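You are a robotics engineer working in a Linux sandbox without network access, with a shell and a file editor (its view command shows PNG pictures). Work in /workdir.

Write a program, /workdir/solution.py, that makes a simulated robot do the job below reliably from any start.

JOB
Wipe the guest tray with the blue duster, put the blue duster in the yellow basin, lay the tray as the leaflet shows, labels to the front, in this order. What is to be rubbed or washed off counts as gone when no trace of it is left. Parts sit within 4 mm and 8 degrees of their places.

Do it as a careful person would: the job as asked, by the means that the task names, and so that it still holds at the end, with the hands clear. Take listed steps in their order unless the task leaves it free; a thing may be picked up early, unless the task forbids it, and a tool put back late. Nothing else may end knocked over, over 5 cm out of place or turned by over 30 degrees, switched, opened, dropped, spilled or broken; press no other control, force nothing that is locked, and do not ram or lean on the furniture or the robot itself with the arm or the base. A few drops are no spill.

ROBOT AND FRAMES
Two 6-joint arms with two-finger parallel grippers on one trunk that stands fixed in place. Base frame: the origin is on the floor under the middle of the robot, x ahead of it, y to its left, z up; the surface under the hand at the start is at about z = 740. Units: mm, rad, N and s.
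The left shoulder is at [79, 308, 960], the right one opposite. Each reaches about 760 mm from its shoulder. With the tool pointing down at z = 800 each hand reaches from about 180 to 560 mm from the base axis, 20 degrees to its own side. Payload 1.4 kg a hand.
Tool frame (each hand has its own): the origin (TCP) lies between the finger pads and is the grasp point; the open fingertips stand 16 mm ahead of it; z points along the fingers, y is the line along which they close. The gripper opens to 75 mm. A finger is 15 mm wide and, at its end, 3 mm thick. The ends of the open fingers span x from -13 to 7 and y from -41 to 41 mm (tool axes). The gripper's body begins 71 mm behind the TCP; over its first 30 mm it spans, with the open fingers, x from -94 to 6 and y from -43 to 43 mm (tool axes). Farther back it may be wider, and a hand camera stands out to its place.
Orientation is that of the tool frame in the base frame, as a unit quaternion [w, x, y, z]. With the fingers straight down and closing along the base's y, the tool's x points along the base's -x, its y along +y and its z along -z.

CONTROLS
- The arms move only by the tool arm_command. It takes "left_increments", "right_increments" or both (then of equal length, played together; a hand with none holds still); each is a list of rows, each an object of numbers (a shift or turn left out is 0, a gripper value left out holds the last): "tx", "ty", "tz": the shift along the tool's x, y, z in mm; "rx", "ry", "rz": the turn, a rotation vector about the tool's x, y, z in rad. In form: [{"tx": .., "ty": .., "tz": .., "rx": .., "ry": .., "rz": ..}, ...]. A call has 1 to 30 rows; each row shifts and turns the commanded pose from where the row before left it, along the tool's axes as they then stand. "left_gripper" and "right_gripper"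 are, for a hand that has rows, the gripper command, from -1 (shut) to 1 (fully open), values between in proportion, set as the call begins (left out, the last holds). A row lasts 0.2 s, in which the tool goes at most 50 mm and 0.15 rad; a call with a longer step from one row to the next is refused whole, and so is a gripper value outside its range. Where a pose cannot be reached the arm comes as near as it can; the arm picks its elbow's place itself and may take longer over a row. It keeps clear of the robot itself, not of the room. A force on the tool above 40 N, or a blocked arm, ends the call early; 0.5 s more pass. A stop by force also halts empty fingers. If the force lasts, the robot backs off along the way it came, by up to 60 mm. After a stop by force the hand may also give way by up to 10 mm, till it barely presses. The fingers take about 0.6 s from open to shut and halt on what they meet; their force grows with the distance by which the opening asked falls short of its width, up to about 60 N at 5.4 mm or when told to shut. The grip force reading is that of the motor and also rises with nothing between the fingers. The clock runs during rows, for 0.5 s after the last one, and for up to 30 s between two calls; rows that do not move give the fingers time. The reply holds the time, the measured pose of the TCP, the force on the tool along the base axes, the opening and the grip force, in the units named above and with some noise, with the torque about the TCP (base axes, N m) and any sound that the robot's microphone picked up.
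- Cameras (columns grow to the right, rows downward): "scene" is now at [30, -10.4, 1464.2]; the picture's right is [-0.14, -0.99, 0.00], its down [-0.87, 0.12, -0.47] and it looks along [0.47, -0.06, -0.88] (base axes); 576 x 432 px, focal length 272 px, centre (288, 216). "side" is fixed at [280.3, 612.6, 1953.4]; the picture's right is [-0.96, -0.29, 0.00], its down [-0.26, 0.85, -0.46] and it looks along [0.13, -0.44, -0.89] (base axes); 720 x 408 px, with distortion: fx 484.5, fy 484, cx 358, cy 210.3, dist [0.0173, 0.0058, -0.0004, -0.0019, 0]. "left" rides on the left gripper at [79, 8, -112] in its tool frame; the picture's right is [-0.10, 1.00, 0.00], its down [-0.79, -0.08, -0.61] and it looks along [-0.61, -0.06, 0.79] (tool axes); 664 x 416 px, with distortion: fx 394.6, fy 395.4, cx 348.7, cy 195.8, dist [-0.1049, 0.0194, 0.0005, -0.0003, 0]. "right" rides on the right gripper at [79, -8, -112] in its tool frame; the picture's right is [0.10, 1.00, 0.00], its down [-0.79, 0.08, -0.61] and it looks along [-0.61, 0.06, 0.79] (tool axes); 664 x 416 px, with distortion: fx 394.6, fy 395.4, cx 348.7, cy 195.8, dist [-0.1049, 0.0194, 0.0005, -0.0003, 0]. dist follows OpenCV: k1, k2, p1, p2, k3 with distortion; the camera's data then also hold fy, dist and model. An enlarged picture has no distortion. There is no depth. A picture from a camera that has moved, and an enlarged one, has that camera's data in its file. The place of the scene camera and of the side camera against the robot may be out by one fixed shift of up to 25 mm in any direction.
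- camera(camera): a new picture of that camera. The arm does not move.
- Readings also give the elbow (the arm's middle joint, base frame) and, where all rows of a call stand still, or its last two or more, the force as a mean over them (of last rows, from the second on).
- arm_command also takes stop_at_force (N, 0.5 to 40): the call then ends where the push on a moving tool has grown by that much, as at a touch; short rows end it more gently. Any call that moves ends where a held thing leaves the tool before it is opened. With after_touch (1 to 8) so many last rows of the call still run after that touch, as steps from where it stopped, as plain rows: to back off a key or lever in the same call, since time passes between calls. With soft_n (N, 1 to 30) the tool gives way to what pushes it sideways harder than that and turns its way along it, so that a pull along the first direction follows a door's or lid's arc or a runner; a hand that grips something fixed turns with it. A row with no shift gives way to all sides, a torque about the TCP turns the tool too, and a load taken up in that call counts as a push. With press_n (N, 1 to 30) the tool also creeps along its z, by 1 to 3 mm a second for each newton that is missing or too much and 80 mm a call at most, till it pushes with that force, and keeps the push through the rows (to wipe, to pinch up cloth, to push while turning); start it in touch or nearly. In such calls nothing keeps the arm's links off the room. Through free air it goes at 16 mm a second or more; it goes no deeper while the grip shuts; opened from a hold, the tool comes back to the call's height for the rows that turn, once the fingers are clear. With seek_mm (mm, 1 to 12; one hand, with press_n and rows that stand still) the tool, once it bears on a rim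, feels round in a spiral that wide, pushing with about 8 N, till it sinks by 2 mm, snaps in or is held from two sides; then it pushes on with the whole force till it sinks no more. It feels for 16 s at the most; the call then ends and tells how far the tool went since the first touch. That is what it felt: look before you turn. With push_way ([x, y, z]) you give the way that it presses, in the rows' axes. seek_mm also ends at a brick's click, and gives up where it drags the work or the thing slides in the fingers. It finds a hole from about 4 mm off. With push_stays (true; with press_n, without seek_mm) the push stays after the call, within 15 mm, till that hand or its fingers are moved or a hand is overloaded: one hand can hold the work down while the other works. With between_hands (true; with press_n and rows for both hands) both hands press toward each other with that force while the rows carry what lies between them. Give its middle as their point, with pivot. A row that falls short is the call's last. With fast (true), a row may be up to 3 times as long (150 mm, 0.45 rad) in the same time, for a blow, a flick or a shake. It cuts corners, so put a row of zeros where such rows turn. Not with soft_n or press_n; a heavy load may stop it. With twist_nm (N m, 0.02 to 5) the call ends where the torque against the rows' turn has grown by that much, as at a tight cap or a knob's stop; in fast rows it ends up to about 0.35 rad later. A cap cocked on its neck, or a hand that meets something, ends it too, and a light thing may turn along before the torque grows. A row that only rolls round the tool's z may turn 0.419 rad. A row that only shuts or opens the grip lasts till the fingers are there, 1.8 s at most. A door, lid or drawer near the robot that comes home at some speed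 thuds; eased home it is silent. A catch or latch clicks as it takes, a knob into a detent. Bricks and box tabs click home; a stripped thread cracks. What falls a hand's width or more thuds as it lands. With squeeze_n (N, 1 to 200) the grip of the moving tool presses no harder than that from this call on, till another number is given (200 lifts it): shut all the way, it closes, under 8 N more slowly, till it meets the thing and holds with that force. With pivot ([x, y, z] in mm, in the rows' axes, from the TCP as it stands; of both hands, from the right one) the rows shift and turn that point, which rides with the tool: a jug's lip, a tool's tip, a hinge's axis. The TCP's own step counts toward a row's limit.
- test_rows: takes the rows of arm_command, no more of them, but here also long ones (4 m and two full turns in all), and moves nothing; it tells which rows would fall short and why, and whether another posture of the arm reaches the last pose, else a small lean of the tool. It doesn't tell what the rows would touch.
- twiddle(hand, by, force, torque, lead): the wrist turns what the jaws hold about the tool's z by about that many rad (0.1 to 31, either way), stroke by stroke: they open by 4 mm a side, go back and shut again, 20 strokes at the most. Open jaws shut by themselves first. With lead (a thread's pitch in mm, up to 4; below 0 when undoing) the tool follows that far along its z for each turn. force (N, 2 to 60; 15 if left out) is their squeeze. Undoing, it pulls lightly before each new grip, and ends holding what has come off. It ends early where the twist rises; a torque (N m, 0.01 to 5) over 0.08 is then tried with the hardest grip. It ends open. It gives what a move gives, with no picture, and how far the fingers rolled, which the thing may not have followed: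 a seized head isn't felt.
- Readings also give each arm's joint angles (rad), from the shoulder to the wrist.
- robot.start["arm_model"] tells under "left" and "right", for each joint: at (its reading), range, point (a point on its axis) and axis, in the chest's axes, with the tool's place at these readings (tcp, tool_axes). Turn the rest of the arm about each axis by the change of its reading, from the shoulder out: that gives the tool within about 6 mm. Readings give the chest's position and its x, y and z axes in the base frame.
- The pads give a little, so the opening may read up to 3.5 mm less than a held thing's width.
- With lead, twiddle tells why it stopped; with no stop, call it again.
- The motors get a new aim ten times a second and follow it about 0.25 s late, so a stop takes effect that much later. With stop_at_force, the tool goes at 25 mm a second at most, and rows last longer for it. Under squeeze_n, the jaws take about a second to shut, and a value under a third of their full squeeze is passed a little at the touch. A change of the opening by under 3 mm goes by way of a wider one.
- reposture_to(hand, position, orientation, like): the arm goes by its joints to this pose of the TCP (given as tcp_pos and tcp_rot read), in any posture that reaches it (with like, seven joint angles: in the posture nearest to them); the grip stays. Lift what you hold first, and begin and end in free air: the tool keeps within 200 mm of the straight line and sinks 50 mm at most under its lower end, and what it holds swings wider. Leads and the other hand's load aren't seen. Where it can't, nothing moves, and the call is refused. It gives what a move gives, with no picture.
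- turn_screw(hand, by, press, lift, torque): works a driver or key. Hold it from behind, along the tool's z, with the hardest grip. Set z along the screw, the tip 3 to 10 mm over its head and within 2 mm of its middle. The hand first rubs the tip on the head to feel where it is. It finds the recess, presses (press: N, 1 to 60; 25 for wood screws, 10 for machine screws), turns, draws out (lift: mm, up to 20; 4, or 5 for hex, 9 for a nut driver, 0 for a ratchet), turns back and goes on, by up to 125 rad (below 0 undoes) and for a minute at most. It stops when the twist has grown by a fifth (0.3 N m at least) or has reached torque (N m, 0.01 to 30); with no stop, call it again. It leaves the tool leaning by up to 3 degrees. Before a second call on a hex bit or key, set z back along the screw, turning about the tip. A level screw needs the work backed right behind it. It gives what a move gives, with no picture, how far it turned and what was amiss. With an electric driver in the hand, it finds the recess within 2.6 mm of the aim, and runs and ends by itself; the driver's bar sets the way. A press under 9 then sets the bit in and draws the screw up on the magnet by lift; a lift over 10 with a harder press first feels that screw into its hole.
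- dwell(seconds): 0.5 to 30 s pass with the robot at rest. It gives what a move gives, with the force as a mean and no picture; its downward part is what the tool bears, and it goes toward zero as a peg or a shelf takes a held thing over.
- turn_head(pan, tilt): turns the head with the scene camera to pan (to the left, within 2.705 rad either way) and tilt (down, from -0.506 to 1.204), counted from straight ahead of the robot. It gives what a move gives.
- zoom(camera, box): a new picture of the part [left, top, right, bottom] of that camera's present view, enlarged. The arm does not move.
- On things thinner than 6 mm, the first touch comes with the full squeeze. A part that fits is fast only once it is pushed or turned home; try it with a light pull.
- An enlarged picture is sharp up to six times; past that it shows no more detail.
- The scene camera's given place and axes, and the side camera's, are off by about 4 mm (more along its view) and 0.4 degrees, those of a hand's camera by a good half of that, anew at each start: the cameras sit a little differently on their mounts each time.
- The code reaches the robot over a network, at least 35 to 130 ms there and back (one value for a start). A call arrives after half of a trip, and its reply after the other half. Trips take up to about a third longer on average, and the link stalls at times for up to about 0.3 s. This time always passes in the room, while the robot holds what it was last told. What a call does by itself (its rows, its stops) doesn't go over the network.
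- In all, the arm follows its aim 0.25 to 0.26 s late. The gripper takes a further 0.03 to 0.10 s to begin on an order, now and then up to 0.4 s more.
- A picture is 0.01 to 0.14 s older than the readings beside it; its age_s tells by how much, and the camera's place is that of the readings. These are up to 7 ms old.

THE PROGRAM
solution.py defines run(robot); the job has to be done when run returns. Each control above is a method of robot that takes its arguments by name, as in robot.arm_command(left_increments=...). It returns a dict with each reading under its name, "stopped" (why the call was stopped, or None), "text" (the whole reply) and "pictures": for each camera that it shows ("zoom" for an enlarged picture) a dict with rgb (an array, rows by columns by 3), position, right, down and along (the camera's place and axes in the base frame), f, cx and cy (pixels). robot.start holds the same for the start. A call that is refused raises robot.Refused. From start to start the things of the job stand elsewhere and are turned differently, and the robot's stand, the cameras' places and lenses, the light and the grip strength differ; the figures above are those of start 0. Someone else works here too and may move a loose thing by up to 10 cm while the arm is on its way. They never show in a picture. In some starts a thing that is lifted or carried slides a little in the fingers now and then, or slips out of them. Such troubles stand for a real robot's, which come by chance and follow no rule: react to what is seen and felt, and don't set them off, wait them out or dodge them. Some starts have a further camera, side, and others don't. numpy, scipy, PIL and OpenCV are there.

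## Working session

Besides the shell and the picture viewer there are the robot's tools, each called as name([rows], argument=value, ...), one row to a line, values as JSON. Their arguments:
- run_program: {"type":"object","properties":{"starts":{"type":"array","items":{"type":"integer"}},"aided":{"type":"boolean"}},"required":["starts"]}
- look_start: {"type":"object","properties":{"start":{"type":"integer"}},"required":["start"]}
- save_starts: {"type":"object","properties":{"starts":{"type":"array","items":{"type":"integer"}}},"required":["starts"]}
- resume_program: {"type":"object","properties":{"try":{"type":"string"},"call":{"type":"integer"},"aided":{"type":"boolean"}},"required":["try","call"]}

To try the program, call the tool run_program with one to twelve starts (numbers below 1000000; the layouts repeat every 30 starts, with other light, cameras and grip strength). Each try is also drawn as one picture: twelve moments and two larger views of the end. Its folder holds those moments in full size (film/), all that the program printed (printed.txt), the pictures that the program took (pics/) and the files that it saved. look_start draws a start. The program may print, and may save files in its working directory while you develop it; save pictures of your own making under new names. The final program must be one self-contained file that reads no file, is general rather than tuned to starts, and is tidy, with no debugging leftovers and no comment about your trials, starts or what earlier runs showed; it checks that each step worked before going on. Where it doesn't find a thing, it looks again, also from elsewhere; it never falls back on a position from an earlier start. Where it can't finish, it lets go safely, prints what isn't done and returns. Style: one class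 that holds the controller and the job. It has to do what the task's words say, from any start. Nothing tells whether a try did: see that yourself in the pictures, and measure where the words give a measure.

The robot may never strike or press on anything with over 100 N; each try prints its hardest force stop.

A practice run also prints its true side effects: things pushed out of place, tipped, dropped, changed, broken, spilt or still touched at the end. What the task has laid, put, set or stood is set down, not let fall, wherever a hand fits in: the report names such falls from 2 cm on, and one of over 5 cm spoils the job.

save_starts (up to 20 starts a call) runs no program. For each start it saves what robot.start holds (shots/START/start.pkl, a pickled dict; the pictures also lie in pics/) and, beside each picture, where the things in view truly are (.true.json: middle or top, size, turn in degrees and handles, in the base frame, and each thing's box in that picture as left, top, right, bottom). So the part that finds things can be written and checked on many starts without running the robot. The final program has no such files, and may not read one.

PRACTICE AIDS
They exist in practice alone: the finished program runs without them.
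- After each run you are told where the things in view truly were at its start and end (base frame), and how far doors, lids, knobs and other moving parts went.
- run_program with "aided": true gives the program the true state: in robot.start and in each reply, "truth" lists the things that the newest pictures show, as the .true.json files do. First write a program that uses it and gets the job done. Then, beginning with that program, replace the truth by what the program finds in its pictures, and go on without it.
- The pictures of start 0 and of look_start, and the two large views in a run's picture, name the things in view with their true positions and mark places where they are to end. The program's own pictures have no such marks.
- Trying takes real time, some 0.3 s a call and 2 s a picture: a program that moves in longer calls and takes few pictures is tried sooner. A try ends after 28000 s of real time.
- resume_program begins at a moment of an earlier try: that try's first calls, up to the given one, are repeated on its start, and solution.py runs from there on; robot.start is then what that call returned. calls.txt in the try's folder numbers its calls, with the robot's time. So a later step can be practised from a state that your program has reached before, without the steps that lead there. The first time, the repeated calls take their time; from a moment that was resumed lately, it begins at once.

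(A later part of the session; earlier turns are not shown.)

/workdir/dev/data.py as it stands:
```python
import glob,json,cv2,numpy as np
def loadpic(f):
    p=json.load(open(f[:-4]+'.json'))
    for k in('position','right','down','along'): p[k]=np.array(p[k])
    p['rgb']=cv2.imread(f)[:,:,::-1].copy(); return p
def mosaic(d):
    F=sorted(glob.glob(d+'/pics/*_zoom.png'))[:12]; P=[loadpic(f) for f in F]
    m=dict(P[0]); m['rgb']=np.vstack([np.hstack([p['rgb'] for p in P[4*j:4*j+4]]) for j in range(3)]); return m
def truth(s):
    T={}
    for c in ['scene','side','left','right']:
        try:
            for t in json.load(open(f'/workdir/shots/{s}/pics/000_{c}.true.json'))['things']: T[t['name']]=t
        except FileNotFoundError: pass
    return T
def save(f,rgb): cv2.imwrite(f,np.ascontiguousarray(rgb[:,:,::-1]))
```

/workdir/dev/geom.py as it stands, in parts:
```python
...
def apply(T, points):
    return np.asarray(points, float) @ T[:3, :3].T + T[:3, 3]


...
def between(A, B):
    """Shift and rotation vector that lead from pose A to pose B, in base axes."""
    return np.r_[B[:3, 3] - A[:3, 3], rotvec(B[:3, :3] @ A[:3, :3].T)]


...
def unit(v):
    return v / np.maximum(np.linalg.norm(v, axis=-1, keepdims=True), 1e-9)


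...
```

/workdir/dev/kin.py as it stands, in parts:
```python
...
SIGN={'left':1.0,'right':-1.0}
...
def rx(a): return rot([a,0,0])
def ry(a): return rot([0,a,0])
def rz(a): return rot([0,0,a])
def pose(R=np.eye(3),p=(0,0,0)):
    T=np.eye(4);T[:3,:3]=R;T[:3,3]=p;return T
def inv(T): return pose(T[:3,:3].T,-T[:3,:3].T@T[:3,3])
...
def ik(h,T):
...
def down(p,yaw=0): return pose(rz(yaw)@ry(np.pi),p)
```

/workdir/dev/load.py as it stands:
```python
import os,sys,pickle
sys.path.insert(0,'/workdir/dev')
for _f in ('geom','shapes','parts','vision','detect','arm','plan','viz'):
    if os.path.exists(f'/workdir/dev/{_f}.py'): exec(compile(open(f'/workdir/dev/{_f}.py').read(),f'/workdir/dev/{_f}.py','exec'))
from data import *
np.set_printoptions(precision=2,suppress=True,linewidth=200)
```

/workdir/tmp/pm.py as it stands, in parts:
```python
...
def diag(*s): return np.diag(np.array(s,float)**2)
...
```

```bash
cd /workdir
cat > tmp/errfit.py <<'E'
from load import *
import kin
D=pickle.load(open('/workdir/tmp/err.pkl','rb'))
def chain(h,q):
    A=rz(q[0]); o=np.array([60,300*kin.SIGN[h],960.]); O=[o];X=[UP]; p=o+A@[20,0,0]
    for k,l in ((1,[0,0,264]),(2,[-60,0,245]),(3,[0,0,74])):
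        O.append(p);X.append(A[:,1]); A=A@ry(q[k]); p=p+A@l
    O.append(p);X.append(A[:,0]);A=A@rx(q[4]);O.append(p);X.append(A[:,2]);A=A@rz(q[5])
    return np.array(O),np.array(X),pose(A,p+A@[44,0,166.3])
def torque(h,q):
    O,X,T=chain(h,q); C=[(O[1]+O[2])/2,(O[2]+O[3])/2,O[4],apply(T,[-44,0,-100]),apply(T,[-44,0,-100])]; m=[1.3,1.0,0.45,0.4,0.6]
    return np.array([0]+[sum(X[j]@np.cross(C[i]-O[j],[0,0,-9.81*m[i]]) for i in range(j-1,5))/1000 for j in range(1,6)])
def feats(d,prev,use):
    O,X,T=chain(d['h'],d['q']); c=d['cam0'][:3,3]; J=np.r_[np.cross(X,c-O).T,X.T]; F={}
    F['off']=(J,[.03]*6)
    F['mount']=(np.kron(np.eye(2),T[:3,:3]),[2.5]*3+[.004]*3)
    B=np.eye(6); B[:3,3:]=np.cross(np.eye(3),c-O[0]).T; F['base']=(B,[2]*3+[.005]*3)
    tq=torque(d['h'],d['q']); F['flex']=(J*tq,[.001,.003,.003,.01,.01,.01])
    F['dir']=(J*np.sign(d['q']-prev),[.005]*6); F['load']=(J*np.tanh(tq/0.1),[.005]*6)
    F['gain']=(J*(d['q']-[0,.6,1.3,1.2,0,0]),[.01]*6)
    F['sin']=(np.c_[J*np.sin(d['q']),J*np.cos(d['q'])],[.01]*12)
    F['sin2']=(np.c_[J*np.sin(2*d['q']),J*np.cos(2*d['q'])],[.005]*12)
    Bt=np.eye(6); Bt[:3,3:]=np.cross(np.eye(3),c-T[:3,3]).T; F['tool']=(Bt@np.kron(np.eye(2),T[:3,:3]),[3]*3+[.03]*3)
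    F['len']=(np.r_[np.array([unit(O[2]-O[1]),unit(O[3]-O[2]),unit(O[4]-O[3]),X[1]]).T,np.zeros((3,4))],[1.5]*4)
    return np.hstack([F[u][0] for u in use]),np.concatenate([F[u][1] for u in use]),Bt
if __name__=='__main__':
  for use in (['off'],['off','mount'],['off','mount','base'],['off','mount','base','flex'],['off','mount','base','dir'],['off','mount','base','load'],['off','mount','base','gain'],['off','mount','base','tool'],['off','mount','base','flex','dir'],['off','mount','base','flex','dir','load'],['off','mount','base','flex','dir','load','gain'],['off','mount','base','flex','dir','load','sin','sin2'],['off','mount','base','flex','dir','load','len'],['off','mount','base','flex','dir','load','tool']):
    res=[];TH=[]
    for s in (0,1,3,4):
      for h in('left','right'):
        S=[d for d in D if d['s']==s and d['h']==h]; prev=[kin.ik(h,kin.down([300,250*kin.SIGN[h],980]))]+[d['q'] for d in S]
        A=[];Y=[];Wt=[];B=[];good=[]
        for d,p in zip(S,prev):
            F,sg,Bt=feats(d,p,use); C=np.linalg.inv(d['info']+np.linalg.inv(diag(30,30,30,.1,.1,.1)))
            if np.sqrt(np.trace(C[:3,:3]))>5: continue
            A.append(F);Y.append(between(d['cam0'],d['cam']));Wt.append(np.linalg.inv(4*C+diag(.5,.5,.5,.002,.002,.002)));B.append(np.linalg.inv(Bt));good.append(np.sqrt(np.trace(C[:3,:3]))<1.2)
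        H=sum(a.T@w@a for a,w in zip(A,Wt))+np.diag(1/sg**2); b=sum(a.T@w@y for a,w,y in zip(A,Wt,Y)); TH.append(np.linalg.solve(H,b))
        for a,w,y,bt,g in zip(A,Wt,Y,B,good):
            if g: res.append(bt@(y-a@np.linalg.solve(H-a.T@w@a,b-a.T@w@y)))
    res=np.array(res); r=np.sqrt((res**2).mean(0)); print(use,len(res),r[:3],np.degrees(r[3:]))
    if len(use)==6: 
        TH=np.array(TH); TH[:,[6,7,8,12,13,14]]/=1000; np.set_printoptions(linewidth=260); print((TH*1000).round().astype(int))
E
./py ../tmp/errfit.py
```

```text
Traceback (most recent call last):
  File "/workdir/dev/../tmp/errfit.py", line 34, in <module>
    F,sg,Bt=feats(d,p,use); C=np.linalg.inv(d['info']+np.linalg.inv(diag(30,30,30,.1,.1,.1)))
                                                                    ^^^^
NameError: name 'diag' is not defined
```

```bash
cd /workdir; cat >> dev/geom.py <<'E'
def spread(*deviations):
    return np.diag(np.array(deviations, float) ** 2)


E
sed -i 's/inv(diag(30/inv(spread(30/; s/C+diag(/C+spread(/' tmp/errfit.py; ./py ../tmp/errfit.py
```

```text
['off'] 91 [2.49 2.45 2.05] [0.26 0.37 0.2 ]
['off', 'mount'] 91 [1.63 1.86 1.95] [0.25 0.3  0.2 ]
['off', 'mount', 'base'] 91 [1.37 1.47 1.63] [0.25 0.22 0.2 ]
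['off', 'mount', 'base', 'flex'] 91 [1.34 1.41 1.69] [0.21 0.21 0.2 ]
['off', 'mount', 'base', 'dir'] 91 [1.24 1.17 1.71] [0.25 0.2  0.16]
['off', 'mount', 'base', 'load'] 91 [1.3  1.38 1.68] [0.22 0.19 0.2 ]
['off', 'mount', 'base', 'gain'] 91 [1.35 1.33 1.7 ] [0.22 0.19 0.22]
['off', 'mount', 'base', 'tool'] 91 [1.38 1.48 1.63] [0.25 0.22 0.2 ]
['off', 'mount', 'base', 'flex', 'dir'] 91 [1.23 1.16 1.78] [0.22 0.21 0.16]
['off', 'mount', 'base', 'flex', 'dir', 'load'] 91 [1.21 1.09 1.79] [0.21 0.21 0.16]
[[-13 -34  26 -49 -19 -26   3  -1   0  -2   1   0  -8   1  -1   1   1   0   0   2  -2  18  10   0  -3  -2  -1   1  -2   0   0  -1   1  -5   1   0]
 [ -8 -16   2  -9 -30 -26  -1   0   1   0  -2  -1  -1   0  -1  -6  -8   0   0   1   1   4   1   0  -3  -1   0   0  -1  -2   0   0   0   2   2   0]
 [ -5   9 -17  29 -17  25   2   2   2   0   3   0   6  -1   0   5  -6   0   0   0   3   1   1   0  -3   0   0  -1  -2  -2   0   0   0   3   1   0]
 [ -2   3 -29 -40   5 -10  -1   4  -1  -2   5  -1 -12   3  -3   5   1   0   0   0   7  -6  -3   0  -3  -2  -1   1  -2  -3   0   0  -1  -3   3   0]
 [  5  10  -6  18  -3 -29   0  -2   1  -4   0   0   3  -1  -1   6  -8   0   0   0   1   0   0   0  -3  -1   0   0  -2  -1   0   0   0   3   1   0]
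 [  2   2  -9  17  10 -42   1  -4   0  -2   4   0   2   1  -1  -3  -7   0   0   1   0   3   2   0  -3  -1   0  -1  -2  -1   0   0   0   3   1   0]
 [-15  -2   5  18 -40  19  -1  -3   7  -2  -9   1   2   0  -1   7   2   0   0   0  -5   7   0   0  -4  -2  -2  -2  -2  -1   0   0   0   4   0   0]
 [-15 -12  12  10 -39  -8   0  -2   0   0   0   0   8  -1   2  -5 -19   0   0   1   5   3   4   0  -3   2   1   0  -1  -1   0   0   0   4   2   0]]
['off', 'mount', 'base', 'flex', 'dir', 'load', 'gain'] 91 [1.24 1.11 1.79] [0.22 0.2  0.17]
['off', 'mount', 'base', 'flex', 'dir', 'load', 'sin', 'sin2'] 91 [1.25 1.17 1.79] [0.23 0.23 0.19]
['off', 'mount', 'base', 'flex', 'dir', 'load', 'len'] 91 [1.22 1.03 1.77] [0.21 0.19 0.16]
['off', 'mount', 'base', 'flex', 'dir', 'load', 'tool'] 91 [1.25 1.1  1.79] [0.22 0.21 0.16]
```

```bash
cd /workdir && ls -la . dev tmp && wc -l dev/*.py
```

```text
.:
total 48
drwxr-xr-x  8 agent agent 4096 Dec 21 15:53 .
drwxr-xr-x 22 root  root  4096 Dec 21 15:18 ..
drwxr-xr-x  2 agent agent 4096 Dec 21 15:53 dev
drwxr-xr-x  2 agent agent 4096 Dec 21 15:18 pics
-rwxr-xr-x  1 agent agent  106 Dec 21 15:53 py
drwxr-xr-x 13 agent agent 4096 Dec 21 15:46 runs
drwxr-xr-x 34 agent agent 4096 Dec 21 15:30 shots
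-rw-r--r--  1 agent agent 5699 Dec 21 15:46 solution.py
drwxr-xr-x  3 agent agent 4096 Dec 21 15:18 start0
drwxr-xr-x  2 agent agent 4096 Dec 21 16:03 tmp

dev:
total 44
drwxr-xr-x 2 agent agent  4096 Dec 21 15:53 .
drwxr-xr-x 8 agent agent  4096 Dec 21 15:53 ..
-rw-r--r-- 1 agent agent   726 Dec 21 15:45 data.py
-rw-r--r-- 1 agent agent  1739 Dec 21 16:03 geom.py
-rw-r--r-- 1 agent agent  2092 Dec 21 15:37 kin.py
-rw-r--r-- 1 agent agent   340 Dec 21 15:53 load.py
-rw-r--r-- 1 agent agent  3333 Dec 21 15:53 shapes.py
-rw-r--r-- 1 agent agent 10056 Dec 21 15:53 vision.py
-rw-r--r-- 1 agent agent   972 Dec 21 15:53 viz.py

tmp:
total 689368
drwxr-xr-x 2 agent agent      4096 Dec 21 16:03 .
drwxr-xr-x 8 agent agent      4096 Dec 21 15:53 ..
-rw-r--r-- 1 agent agent   1641213 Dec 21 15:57 a.png
-rw-r--r-- 1 agent agent   1344862 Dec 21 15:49 b.png
-rw-r--r-- 1 agent agent 692917587 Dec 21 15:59 bundle.pkl
-rw-r--r-- 1 agent agent      4053 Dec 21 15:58 bundle.py
-rw-r--r-- 1 agent agent      1262 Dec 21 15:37 e1.py
-rw-r--r-- 1 agent agent      2074 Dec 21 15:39 e2.py
-rw-r--r-- 1 agent agent      3607 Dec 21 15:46 e3.py
-rw-r--r-- 1 agent agent    194898 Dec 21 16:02 err.pkl
-rw-r--r-- 1 agent agent      1546 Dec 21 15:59 err.py
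-rw-r--r-- 1 agent agent      3316 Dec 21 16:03 errfit.py
-rw-r--r-- 1 agent agent      1112 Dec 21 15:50 g.py
-rw-r--r-- 1 agent agent      1377 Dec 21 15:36 kinfit.py
-rw-r--r-- 1 agent agent   1952170 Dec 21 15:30 m0.png
-rw-r--r-- 1 agent agent   1921631 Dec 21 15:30 m12.png
-rw-r--r-- 1 agent agent   1987558 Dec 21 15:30 m18.png
-rw-r--r-- 1 agent agent   1943389 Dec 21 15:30 m24.png
-rw-r--r-- 1 agent agent   1931846 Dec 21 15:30 m6.png
-rw-r--r-- 1 agent agent       773 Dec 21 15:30 mont.py
-rw-r--r-- 1 agent agent      3063 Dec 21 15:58 pm.py
-rw-r--r-- 1 agent agent      1663 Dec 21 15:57 v.py
   16 dev/data.py
   88 dev/geom.py
   41 dev/kin.py
    6 dev/load.py
   75 dev/shapes.py
  205 dev/vision.py
   21 dev/viz.py
  452 total
```

```bash
cd /workdir && cat dev/geom.py dev/shapes.py dev/vision.py
```

```text
import time
from types import SimpleNamespace as Record

import cv2
import numpy as np
from scipy.ndimage import gaussian_filter1d, maximum_filter1d
from scipy.spatial import ConvexHull
from scipy.spatial.transform import Rotation

TABLE = 740.0
UP = np.array([0.0, 0.0, 1.0])


# ---------------------------------------------------------------- poses

def rot(vector):
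    return cv2.Rodrigues(np.array(vector, float))[0]


def rotvec(R):
    return Rotation.from_matrix(R).as_rotvec()


def rx(angle):
    return rot([angle, 0, 0])


def ry(angle):
    return rot([0, angle, 0])


def rz(angle):
    return rot([0, 0, angle])


def pose(R=np.eye(3), p=(0, 0, 0)):
    T = np.eye(4)
    T[:3, :3], T[:3, 3] = R, p
    return T


def flat(x, y, z, yaw=0.0):
    return pose(rz(yaw), (x, y, z))


def inv(T):
    return pose(T[:3, :3].T, -T[:3, :3].T @ T[:3, 3])


def apply(T, points):
    return np.asarray(points, float) @ T[:3, :3].T + T[:3, 3]


def shifted(T, shift):
    return pose(T[:3, :3], T[:3, 3] + shift)


def twist(step, pivot):
    """The motion that turns by step[3:] about the pivot and shifts by step[:3]."""
    R = rot(step[3:])
    return pose(R, pivot - R @ pivot + step[:3])


def between(A, B):
    """Shift and rotation vector that lead from pose A to pose B, in base axes."""
    return np.r_[B[:3, 3] - A[:3, 3], rotvec(B[:3, :3] @ A[:3, :3].T)]


def heading(T):
    return np.arctan2(T[1, 0], T[0, 0])


def wrap(angle, period=2 * np.pi):
    return (angle + period / 2) % period - period / 2


def unit(v):
    return v / np.maximum(np.linalg.norm(v, axis=-1, keepdims=True), 1e-9)


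def dot(a, b):
    return (a * b).sum(-1)


def spread(*deviations):
    return np.diag(np.array(deviations, float) ** 2)


# ---------------------------------------------------------------- shapes
# A shape stands on z = 0 with its front towards -y. Its edges are rows of point, tangent, the
# two adjoining normals and rounding radius; its skin is rows of point and normal for each colour.

def outline(length, width, corner, step=4.0):
    """Points and outward normals round a rectangle with rounded corners (or a circle)."""
    points, normals = [], []
    half = np.array([length / 2 - corner, width / 2 - corner, 0])
    for k, signs in enumerate(([1, 1, 0], [-1, 1, 0], [-1, -1, 0], [1, -1, 0])):
        centre, after = half * signs, half * [-signs[1], signs[0], 0]
        count = int(np.ceil(corner * np.pi / 2 / step))
        for angle in (k + (np.arange(count) + 0.5) / max(count, 1)) * np.pi / 2:
            normals.append(rz(angle)[:, 0])
            points.append(centre + corner * normals[-1])
        count = int(np.linalg.norm(after - centre) / step)
        for share in (np.arange(count) + 0.5) / max(count, 1):
            normals.append(rz((k + 1) * np.pi / 2)[:, 0])
            points.append(centre + (after - centre) * share + corner * normals[-1])
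    return np.array(points), np.array(normals)


def brim(length, width, corner, z, facing=1, rounding=0.0, inward=False, x=0.0, step=4.0):
    """The edge between a wall and a level face that looks up (1) or down (-1)."""
    points, normals = outline(length, width, corner, step)
    normals = -normals if inward else normals
    level = np.tile(UP * facing, (len(points), 1))
    points = points + [x, 0, z] - rounding * (normals + level)
    return np.c_[points, np.cross(UP, normals), normals, level, np.full(len(points), rounding)]


def ring(diameter, z, **options):
    return brim(diameter, diameter, diameter / 2, z, **options)


def posts(length, width, low, high, rounding=0.0):
    """The four upright edges of a block."""
    return np.array([[sx * (length / 2 - rounding), sy * (width / 2 - rounding), z, *UP,
                      sx, 0, 0, 0, sy, 0, rounding]
                     for sx in (-1, 1) for sy in (-1, 1) for z in np.arange(low + 2, high - 1, 4.0)])


def block(length, width, height, rounding=0.0):
    return [brim(length, width, rounding, height, 1, rounding),
            brim(length, width, rounding, 0, -1, rounding),
            posts(length, width, rounding, height - rounding, rounding)]


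def lathe(profile):
    """Points on the wall of a turned body, whose outline depends on where it is seen from."""
    rows = []
    for (z0, r0), (z1, r1) in zip(profile, profile[1:]):
        count = int(np.hypot(z1 - z0, r1 - r0) / 4)
        for share in (np.arange(count) + 0.5) / max(count, 1):
            rows.append([z0 + (z1 - z0) * share, r0 + (r1 - r0) * share, (r1 - r0) / (z1 - z0)])
    return np.array(rows).reshape(-1, 3)


def convex(points):
    points = np.array(points, float)
    return Record(points=points, planes=np.unique(ConvexHull(points).equations.round(5), axis=0))


def box(x, y, z):
    return convex([[a, b, c] for a in x for b in y for c in z])


def slab(length, width, height):
    return box((-length / 2, length / 2), (-width / 2, width / 2), (0, height))


def turned(profile):
    angles = np.arange(20) * np.pi / 10
    return convex([[r * np.cos(a), r * np.sin(a), z] for z, r in profile for a in angles])


# ---------------------------------------------------------------- pictures

def make_view(picture, T):
    rgb = picture["rgb"].astype(np.float32)
    return Record(rgb=rgb, smooth=cv2.GaussianBlur(rgb, (0, 0), 0.7), T=T, f=picture["f"],
                  centre=np.array([picture["cx"], picture["cy"]]) - 0.5)


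def given_pose(picture):
    axes = np.c_[picture["right"], picture["down"], picture["along"]]
    return pose(Rotation.from_matrix(axes).as_matrix(), picture["position"])


def project(view, points):
    local = (points - view.T[:3, 3]) @ view.T[:3, :3]
    depth = np.maximum(local[..., 2], 1.0)
    return view.centre + view.f * local[..., :2] / depth[..., None], depth


def on_level(view, pixels, z):
    """Where the rays through these pixels meet the level z."""
    pixels = np.asarray(pixels, float)
    rays = np.concatenate([(pixels - view.centre) / view.f, np.ones_like(pixels[..., :1])], -1)
    rays = rays @ view.T[:3, :3].T
    return view.T[:3, 3] + rays * ((z - view.T[2, 3]) / rays[..., 2:])


def in_frame(view, pixels, margin=2):
    size = np.array(view.rgb.shape[1::-1])
    return ((pixels > margin) & (pixels < size - 1 - margin)).all(-1)


def sample(image, pixels):
    """Interpolated image values at a two-dimensional array of pixel positions."""
    pixels = pixels.astype(np.float32)
    return np.concatenate([cv2.remap(image, pixels[k:k + 30000], None, cv2.INTER_LINEAR,
                                     borderMode=cv2.BORDER_REPLICATE)
                           for k in range(0, len(pixels), 30000)])


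def hidden(eye, points, solid, T, margin):
    """Which points lie behind or in the convex solid (grown by the margin) that stands at T."""
    back = inv(T)
    eye, points = apply(back, eye), apply(back, points)
    start = solid.planes[:, :3] @ eye + solid.planes[:, 3] - margin
    rate = (points - eye) @ solid.planes[:, :3].T
    cross = -start / np.where(np.abs(rate) < 1e-9, 1e-9, rate)
    enter = np.where(rate < 0, cross, 0).max(1)
    leave = np.where(rate >= 0, cross, 1).min(1)
    return enter < np.minimum(leave, 1)


def contour(shape, T, eye):
    """Points and tangents of the edges that a shape at T shows to an eye."""
    eye = apply(inv(T), eye)
    edges = shape.edges
    points, tangents, first, second = (edges[:, k:k + 3] for k in (0, 3, 6, 9))
    sight = unit(eye - points)
    a, b = dot(first, sight) > 0, dot(second, sight) > 0
    middle = unit(first + second)
    across = unit(np.cross(tangents, sight))
    across *= np.sign(dot(across, middle))[:, None]
    points = points + edges[:, 12:] * np.where((a & b)[:, None], middle, across)
    shown = (a | b) & ~(a & b & (edges[:, 12] > 1.6))
    points, tangents = [points[shown]], [tangents[shown]]
    z, radius, slope = shape.wall.T
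    cosine = (radius + slope * (eye[2] - z)) / max(np.hypot(*eye[:2]), 1e-6)
    z, radius, slope, cosine = (v[np.abs(cosine) < 0.98] for v in (z, radius, slope, cosine))
    for side in (-1, 1):
        angle = np.arctan2(eye[1], eye[0]) + side * np.arccos(cosine)
        c, s = np.cos(angle), np.sin(angle)
        points.append(np.c_[radius * c, radius * s, z])
        tangents.append(unit(np.c_[slope * c, slope * s, np.ones_like(z)]))
    points, tangents = np.vstack(points), np.vstack(tangents)
    for solid in shape.screens:
        shown = ~hidden(eye, points, solid, np.eye(4), -0.6)
        points, tangents = points[shown], tangents[shown]
    return apply(T, points), tangents @ T[:3, :3].T


def unobstructed(eye, points, owners, things):
    """Which points no thing hides; owners holds for each point the id of the thing it lies on."""
    shown = np.ones(len(points), bool)
    for thing in things:
        for solid in thing.shape.screens:
            shown &= (owners == id(thing)) | ~hidden(eye, points, solid, thing.T, thing.shape.halo)
    return shown


def visible_edges(view, things, screens):
    eye = view.T[:3, 3]
    found = [contour(thing.shape, thing.T, eye) for thing in things]
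    points, tangents = (np.vstack([f[k] for f in found]) for k in (0, 1))
    owners = np.concatenate([np.full(len(f[0]), id(t)) for f, t in zip(found, things)])
    pixels, depth = project(view, points)
    along = project(view, points + tangents)[0] - pixels
    keep = in_frame(view, pixels) & (depth > 30) & (np.linalg.norm(along, axis=1) * depth > 0.2 * view.f)
    if keep.any():
        keep[keep] = unobstructed(eye, points[keep], owners[keep], screens)
    return Record(points=points[keep], pixels=pixels[keep], depth=depth[keep], owners=owners[keep],
                  normals=unit(along[keep])[:, ::-1] * [1, -1])


def edge_profiles(view, edges, reach):
    """How strongly the colour steps across each edge, at offsets from -reach to reach pixels."""
    offsets = np.arange(-reach - 1, reach + 2)[None, :, None]
    line = edges.pixels[:, None] + offsets * edges.normals[:, None]
    along = edges.normals[:, None, ::-1] * [1, -1]
    before, centre, after = (sample(view.smooth, line + k * along) for k in (-1.5, 0, 1.5))
    colour = (before + centre + after) / 3
    level = cv2.blur(colour.mean(-1), (5, 1))[:, 1:-1] + 20

    def size(step):
        grey = step.mean(-1, keepdims=True)
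        return np.sqrt(grey[..., 0] ** 2 + 1.5 * ((step - grey) ** 2).sum(-1)) / level

    across, lengthwise = size(colour[:, 2:] - colour[:, :-2]), size((after - before)[:, 1:-1])
    return np.maximum(across - 0.5 * lengthwise, 0) * in_frame(view, line[:, 1:-1], 1)


def edge_peaks(profiles):
    """Saturated strength of each local maximum of the profiles, and its refined offset."""
    before, here, after = profiles[:, :-2], profiles[:, 1:-1], profiles[:, 2:]
    peak = (here >= before) & (here > after)
    shift = 0.5 * (before - after) / np.minimum(before - 2 * here + after, -1e-6)
    offset = np.arange(here.shape[1]) - here.shape[1] // 2 + np.where(peak, shift, 0)
    rival = maximum_filter1d(here, 9, axis=1)
    return peak * here ** 2 / (here ** 2 + 0.05 ** 2) * np.sqrt(here / (rival + 1e-6)), offset


def edge_rates(view, edges, pivot):
    """Pixels that each edge moves across itself for a shift of, and a turn about, the pivot."""
    R = view.T[:3, :3]
    ray = (edges.pixels - view.centre) / view.f
    slope = np.c_[edges.normals, -dot(edges.normals, ray)] * (view.f / edges.depth)[:, None] @ R.T
    return np.c_[slope, np.cross(edges.points - pivot, slope)]


def search_step(strength, rates, rng):
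    """The step, in units of its prior spread, that puts the most edges on colour steps."""
    rows, middle = np.arange(len(rates)), strength.shape[1] // 2
    if len(rows) > 400:
        rows = rng.choice(rows, 400, replace=False)
    strength, rates = strength[rows], rates[rows]
    extent = np.sqrt((rates ** 2).sum(1).mean())
    stiffness = rates.T @ rates / len(rates)
    steps = np.vstack([np.zeros(6), 1.2 * rng.standard_normal((1500, 6))])
    for blur in np.geomspace(max(extent / 3, 1.5), 0.9, 7):
        distance = np.arange(-int(3 * blur), int(3 * blur) + 1)
        spread = strength.copy()
        for d in distance:
            spread = np.maximum(spread, np.roll(strength, d, 1) * np.exp(-0.5 * (d / blur) ** 2))
        spread -= 0.7 * spread.mean(1, keepdims=True)
        columns = np.clip(np.rint(steps @ rates.T).astype(int) + middle, 0, 2 * middle)
        scores = spread[np.arange(len(rows)), columns].mean(1) - 0.004 * (steps ** 2).sum(1)
        best = steps[np.argsort(-scores)[:40]]
        jitter = np.linalg.cholesky(np.linalg.inv(stiffness / (0.4 * blur) ** 2 + 4 * np.eye(6)))
        steps = np.vstack([best, np.repeat(best, 25, 0) + rng.standard_normal((1000, 6)) @ jitter.T])
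    return best[0]


def fit(view, things, screens, pivot, prior):
    """Moves the things as one body until their edges lie on the picture's.

    The prior is the covariance of a shift of, and a turn about, the pivot. The result holds the
    step, what the picture tells of it (information), and the share of each thing's edges found.
    """
    rng = np.random.default_rng(0)
    root = np.linalg.cholesky(prior)
    moved = [Record(shape=thing.shape, T=thing.T) for thing in things]
    others = [s for s in screens if not any(s is thing for thing in things)]
    result = Record(step=np.zeros(6), information=np.zeros((6, 6)), support=0.0, count=0,
                    shares=[np.nan] * len(things), motion=np.eye(4))
    for stage, width in enumerate((2.5, 2.5, 1.5, 1.0)):
        edges = visible_edges(view, moved, moved + others)
        if len(edges.points) < 12:
            break
        rates = edge_rates(view, edges, pivot + result.step[:3])
        scale = (1.0, 0.25, 0.0, 0.0)[stage]
        extent = scale * np.percentile(np.linalg.norm(rates @ root, axis=1), 80)
        strength, offset = edge_peaks(edge_profiles(view, edges, int(min(3 * extent, 120)) + 7))
        step = np.zeros(6)
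        if extent > 1.5:
            step = scale * root @ search_step(strength, scale * rates @ root, rng)
        noise = 0.5 ** 2 + (0.3 * view.f / edges.depth) ** 2
        rows = np.arange(len(rates))
        for _ in range(5):
            miss = offset - (rates @ step)[:, None]
            match = strength / (1 + (miss / width) ** 2) ** 2
            column = match.argmax(1)
            weight = match[rows, column] / noise / 3
            information = rates.T @ (rates * weight[:, None])
            pull = rates.T @ (weight * offset[rows, column]) - np.linalg.solve(prior, result.step)
            step = np.linalg.solve(information + np.linalg.inv(prior), pull)
        result.step = result.step + step
        result.motion = twist(result.step, pivot)
        for copy, thing in zip(moved, things):
            copy.T = result.motion @ thing.T
        found = (strength * np.exp(-0.5 * miss ** 2 / (2 * noise[:, None]))).max(1)
        result.information, result.support, result.count = information, found.mean(), len(found)
        own = [found[edges.owners == id(copy)] for copy in moved]
        result.shares = [f.mean() if len(f) > 15 else np.nan for f in own]
    return result
```

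```bash
cd /workdir && cat dev/kin.py dev/viz.py dev/data.py dev/load.py py; cat tmp/pm.py
```

```text
import numpy as np, cv2
from scipy.spatial.transform import Rotation
SIGN={'left':1.0,'right':-1.0}
LOW=np.array([-2.55,-1.53,0.26,-1.536,-1.53,-2.059]); HIGH=np.array([2.55,2.05,3.05,1.536,1.53,2.059])
def rot(v): return cv2.Rodrigues(np.asarray(v,float))[0]
def rotvec(R): return Rotation.from_matrix(R).as_rotvec()
def rx(a): return rot([a,0,0])
def ry(a): return rot([0,a,0])
def rz(a): return rot([0,0,a])
def pose(R=np.eye(3),p=(0,0,0)):
    T=np.eye(4);T[:3,:3]=R;T[:3,3]=p;return T
def inv(T): return pose(T[:3,:3].T,-T[:3,:3].T@T[:3,3])
def fk(h,q):
    A=rz(q[0]); p=np.array([60,300*SIGN[h],960.])+A@[20,0,0]
    A=A@ry(q[1]); p=p+A@[0,0,264]
    A=A@ry(q[2]); p=p+A@[-60,0,245]
    A=A@ry(q[3]); p=p+A@[0,0,74]
    A=A@rx(q[4])@rz(q[5]); return pose(A,p+A@[44,0,166.3])
def ik(h,T):
    R=T[:3,:3]; w=T[:3,3]-R@[44,0,166.3]-[60,300*SIGN[h],960.]
    az=np.arctan2(w[1],w[0]); M=rz(-az)@R
    roll=-np.arcsin(M[1,2]); pitch=np.arctan2(M[0,2],M[2,2])%(2*np.pi); spin=np.arctan2(M[1,0],M[1,1])
    r=np.hypot(w[0],w[1])-20-74*np.sin(pitch); z=w[2]-74*np.cos(pitch)
    L=np.hypot(60,245); c=(r*r+z*z-264**2-L*L)/(2*264*L)
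    if abs(c)>1: return None
    e=np.arccos(c); q2=np.arctan2(r,z)-np.arctan2(L*np.sin(e),264+L*c); q3=e+np.arctan2(60,245)
    q=np.array([az,q2,q3,pitch-q2-q3,roll,spin])
    return q if (q>=LOW).all() and (q<=HIGH).all() else None
def read(r,h):
    w,x,y,z=r[h+'_tcp_rot']; return pose(Rotation.from_quat([x,y,z,w]).as_matrix(),r[h+'_tcp_pos'])
def joints(r,h):
    q=r[h+'_joint angles'];s=SIGN[h]; return np.array([-s*q[0],q[1],q[3],q[4],-s*(q[5]-np.pi/2),-s*q[6]])
def row(A,B):
    D=inv(A)@B; return dict(zip(['tx','ty','tz','rx','ry','rz'],[float(v) for v in np.r_[D[:3,3],rotvec(D[:3,:3])]]))
def line(A,B,mm=45,rad=0.14):
    v=rotvec(A[:3,:3].T@B[:3,:3]); d=B[:3,3]-A[:3,3]
    n=int(max(1,np.ceil(np.linalg.norm(d)/mm),np.ceil(np.linalg.norm(v)/rad)))
    return [pose(A[:3,:3]@rot(v*k/n),A[:3,3]+d*k/n) for k in range(1,n+1)]
def rows(A,P): 
    return [row(a,b) for a,b in zip([A]+P[:-1],P)]
def down(p,yaw=0): return pose(rz(yaw)@ry(np.pi),p)
def draw(view,things,screens=None,s=2,crop=None,gamma=0.7,col=(255,0,0)):
    im=(255*(view.rgb/255)**gamma).astype('u1'); e=visible_edges(view,things,things if screens is None else screens)
    x0=y0=0
    if crop:
        x0,y0=np.maximum(e.pixels.min(0)-crop,0).astype(int); x1,y1=(e.pixels.max(0)+crop).astype(int); im=im[y0:y1,x0:x1]
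    im=cv2.resize(im,None,fx=s,fy=s,interpolation=cv2.INTER_CUBIC)
    for u in e.pixels:
        c=((u-[x0,y0]+0.5)*s-0.5)*16; cv2.circle(im,(int(c[0]),int(c[1])),16,col,-1,cv2.LINE_AA,4)
    return im
def sheet(I,w=1600):
    R=[];row=[]
    for i in I:
        if row and sum(x.shape[1] for x in row)+i.shape[1]>w: R.append(row);row=[]
        row.append(i)
    R.append(row); O=[]
    W=max(sum(x.shape[1] for x in r) for r in R)
    for r in R:
        h=max(x.shape[0] for x in r); o=np.zeros((h,W,3),'u1'); x0=0
        for x in r: o[:x.shape[0],x0:x0+x.shape[1]]=x; x0+=x.shape[1]
        O.append(o)
    return np.vstack(O)
import glob,json,cv2,numpy as np
def loadpic(f):
    p=json.load(open(f[:-4]+'.json'))
    for k in('position','right','down','along'): p[k]=np.array(p[k])
    p['rgb']=cv2.imread(f)[:,:,::-1].copy(); return p
def mosaic(d):
    F=sorted(glob.glob(d+'/pics/*_zoom.png'))[:12]; P=[loadpic(f) for f in F]
    m=dict(P[0]); m['rgb']=np.vstack([np.hstack([p['rgb'] for p in P[4*j:4*j+4]]) for j in range(3)]); return m
def truth(s):
    T={}
    for c in ['scene','side','left','right']:
        try:
            for t in json.load(open(f'/workdir/shots/{s}/pics/000_{c}.true.json'))['things']: T[t['name']]=t
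        except FileNotFoundError: pass
    return T
def save(f,rgb): cv2.imwrite(f,np.ascontiguousarray(rgb[:,:,::-1]))
import os,sys,pickle
sys.path.insert(0,'/workdir/dev')
for _f in ('geom','shapes','parts','vision','detect','arm','plan','viz'):
    if os.path.exists(f'/workdir/dev/{_f}.py'): exec(compile(open(f'/workdir/dev/{_f}.py').read(),f'/workdir/dev/{_f}.py','exec'))
from data import *
np.set_printoptions(precision=2,suppress=True,linewidth=200)
#!/bin/bash
cd /workdir/dev; PYTHONPATH=/workdir/dev:$PYTHONPATH OPENBLAS_NUM_THREADS=1 exec python3 "$@"
from load import *
def mk(edges,screens,wall=(),halo=1.0): return Record(edges=np.vstack(edges),screens=screens,wall=lathe(wall) if len(wall) else np.zeros((0,3)),halo=halo)
P0=dict(
 tray=dict(L=354,W=258,r=2.8,w=8,fl=4,rb=2.5),
 stand=dict(L=192,W=52,H=24,d=37,p=46),
 rack=dict(L=192,W=40,H=30,a=47,b=24,p=60),
 bottle=dict(R=17.5,zs=72,rn=11,zn=80,rc=12,H=95,rb=2,rr=1.2),
 tall=dict(L=45,W=22,H=100),short=dict(L=45,W=22,H=75),
 dish=dict(L=86,W=58,H=18,c=12,r=1.5,w=3.5,ci=9,rb=4),
 soap=dict(L=58,W=38,H=22,r=3,bw=16,bl=54),
 coaster=dict(D=60,H=16,r=2,d=50,fl=4,rb=2.5,ri=1),
 glass=dict(D=53.5,H=85,db=44,w=2,fl=8),
 cover=dict(D=60,H=16,db=62,r=1.0),
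 basin=dict(L=190,W=170,H=26,c=20,w=3,rb=5))
def model(k,p):
    p=Record(**p)
    if k=='tray':
        L,W=p.L,p.W
        return mk([brim(L,W,3,20,1,p.r),brim(L-2*p.w,W-2*p.w,0,20,1,p.r,inward=True),brim(L,W,3,0,-1,p.rb)],[])
    if k=='stand': return mk(block(p.L,p.W,p.H)+[ring(p.d,p.H,inward=True,x=p.p*(i-1.5)) for i in range(4)],[slab(p.L,p.W,p.H)])
    if k=='rack': return mk(block(p.L,p.W,p.H)+[brim(p.a,p.b,0,p.H,inward=True,x=p.p*(i-1)) for i in range(3)],[slab(p.L,p.W,p.H)])
    if k in('tall','short'): return mk(block(p.L,p.W,p.H),[slab(p.L,p.W,p.H)])
    if k=='bottle':
        sh=ring(2*p.R,p.zs); sh=sh
        return mk([ring(2*p.rc,p.H,rounding=p.rr,step=3),ring(2*p.rc,p.zn,facing=-1,step=3),ring(2*p.R,0,facing=-1,rounding=p.rb),sh],
          [turned([(1,p.R-0.5),(p.zs,p.R-.5),(p.zn-1,p.rn)]),turned([(p.zn,p.rc-0.3),(p.H-0.5,p.rc-.3)])],[(3,p.R),(p.zs,p.R),(p.zs+.01,p.R-3),(p.zs+.02,p.rc),][:2])
    if k=='dish': return mk([brim(p.L,p.W,p.c,p.H,1,p.r),brim(p.L,p.W,p.c,0,-1,p.rb),brim(p.L-2*p.w,p.W-2*p.w,p.ci,p.H,1,p.r,inward=True)],[])
    if k=='soap': return mk(block(p.L,p.W,p.H,p.r)+[brim(p.bl,p.bw,0,p.H,inward=True)],[])
    if k=='coaster': return mk([ring(p.D,p.H,rounding=p.r),ring(p.D,0,facing=-1,rounding=p.rb),ring(p.d,p.H,inward=True,rounding=p.ri)],[],[(2,p.D/2),(14,p.D/2)])
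    if k=='glass': return mk([ring(p.D,p.H),ring(p.D-2*p.w,p.H,inward=True),ring(p.db,0,facing=-1)],[],[(0,p.db/2),(p.H,p.D/2)])
    if k=='cover': return mk([ring(p.D,p.H,rounding=p.r),ring(p.db,0,facing=-1)],[],[(0,p.db/2),(p.H,p.D/2)])
    if k=='basin': return mk([brim(p.L,p.W,p.c,p.H,1,1),brim(p.L,p.W,p.c,0,-1,p.rb),brim(p.L-2*p.w,p.W-2*p.w,p.c-p.w,p.H,1,1,inward=True)],[])
KIND={'guest tray':'tray','teak bottle stand':'stand','teak carton rack':'rack','dental kit carton':'tall','vanity kit carton':'short','shower cap carton':'short','grey soap dish':'dish','wrapped guest soap':'soap','teak coaster':'coaster','tooth glass':'glass'}
def world(s,P):
    W=[]
    for n,t in truth(s).items():
        k='bottle' if 'miniature' in n else KIND.get(n)
        if k: W.append(Record(name=n,kind=k,shape=model(k,P[k]),T=flat(*t['centre'][:2],740,np.radians(t['yaw']))))
    return W
def diag(*s): return np.diag(np.array(s,float)**2)
def locate(v,W,prior,screens=None):
    f=fit(v,W,W if screens is None else screens,v.T[:3,3].copy(),prior); v.T=inv(f.motion)@v.T; return f
```

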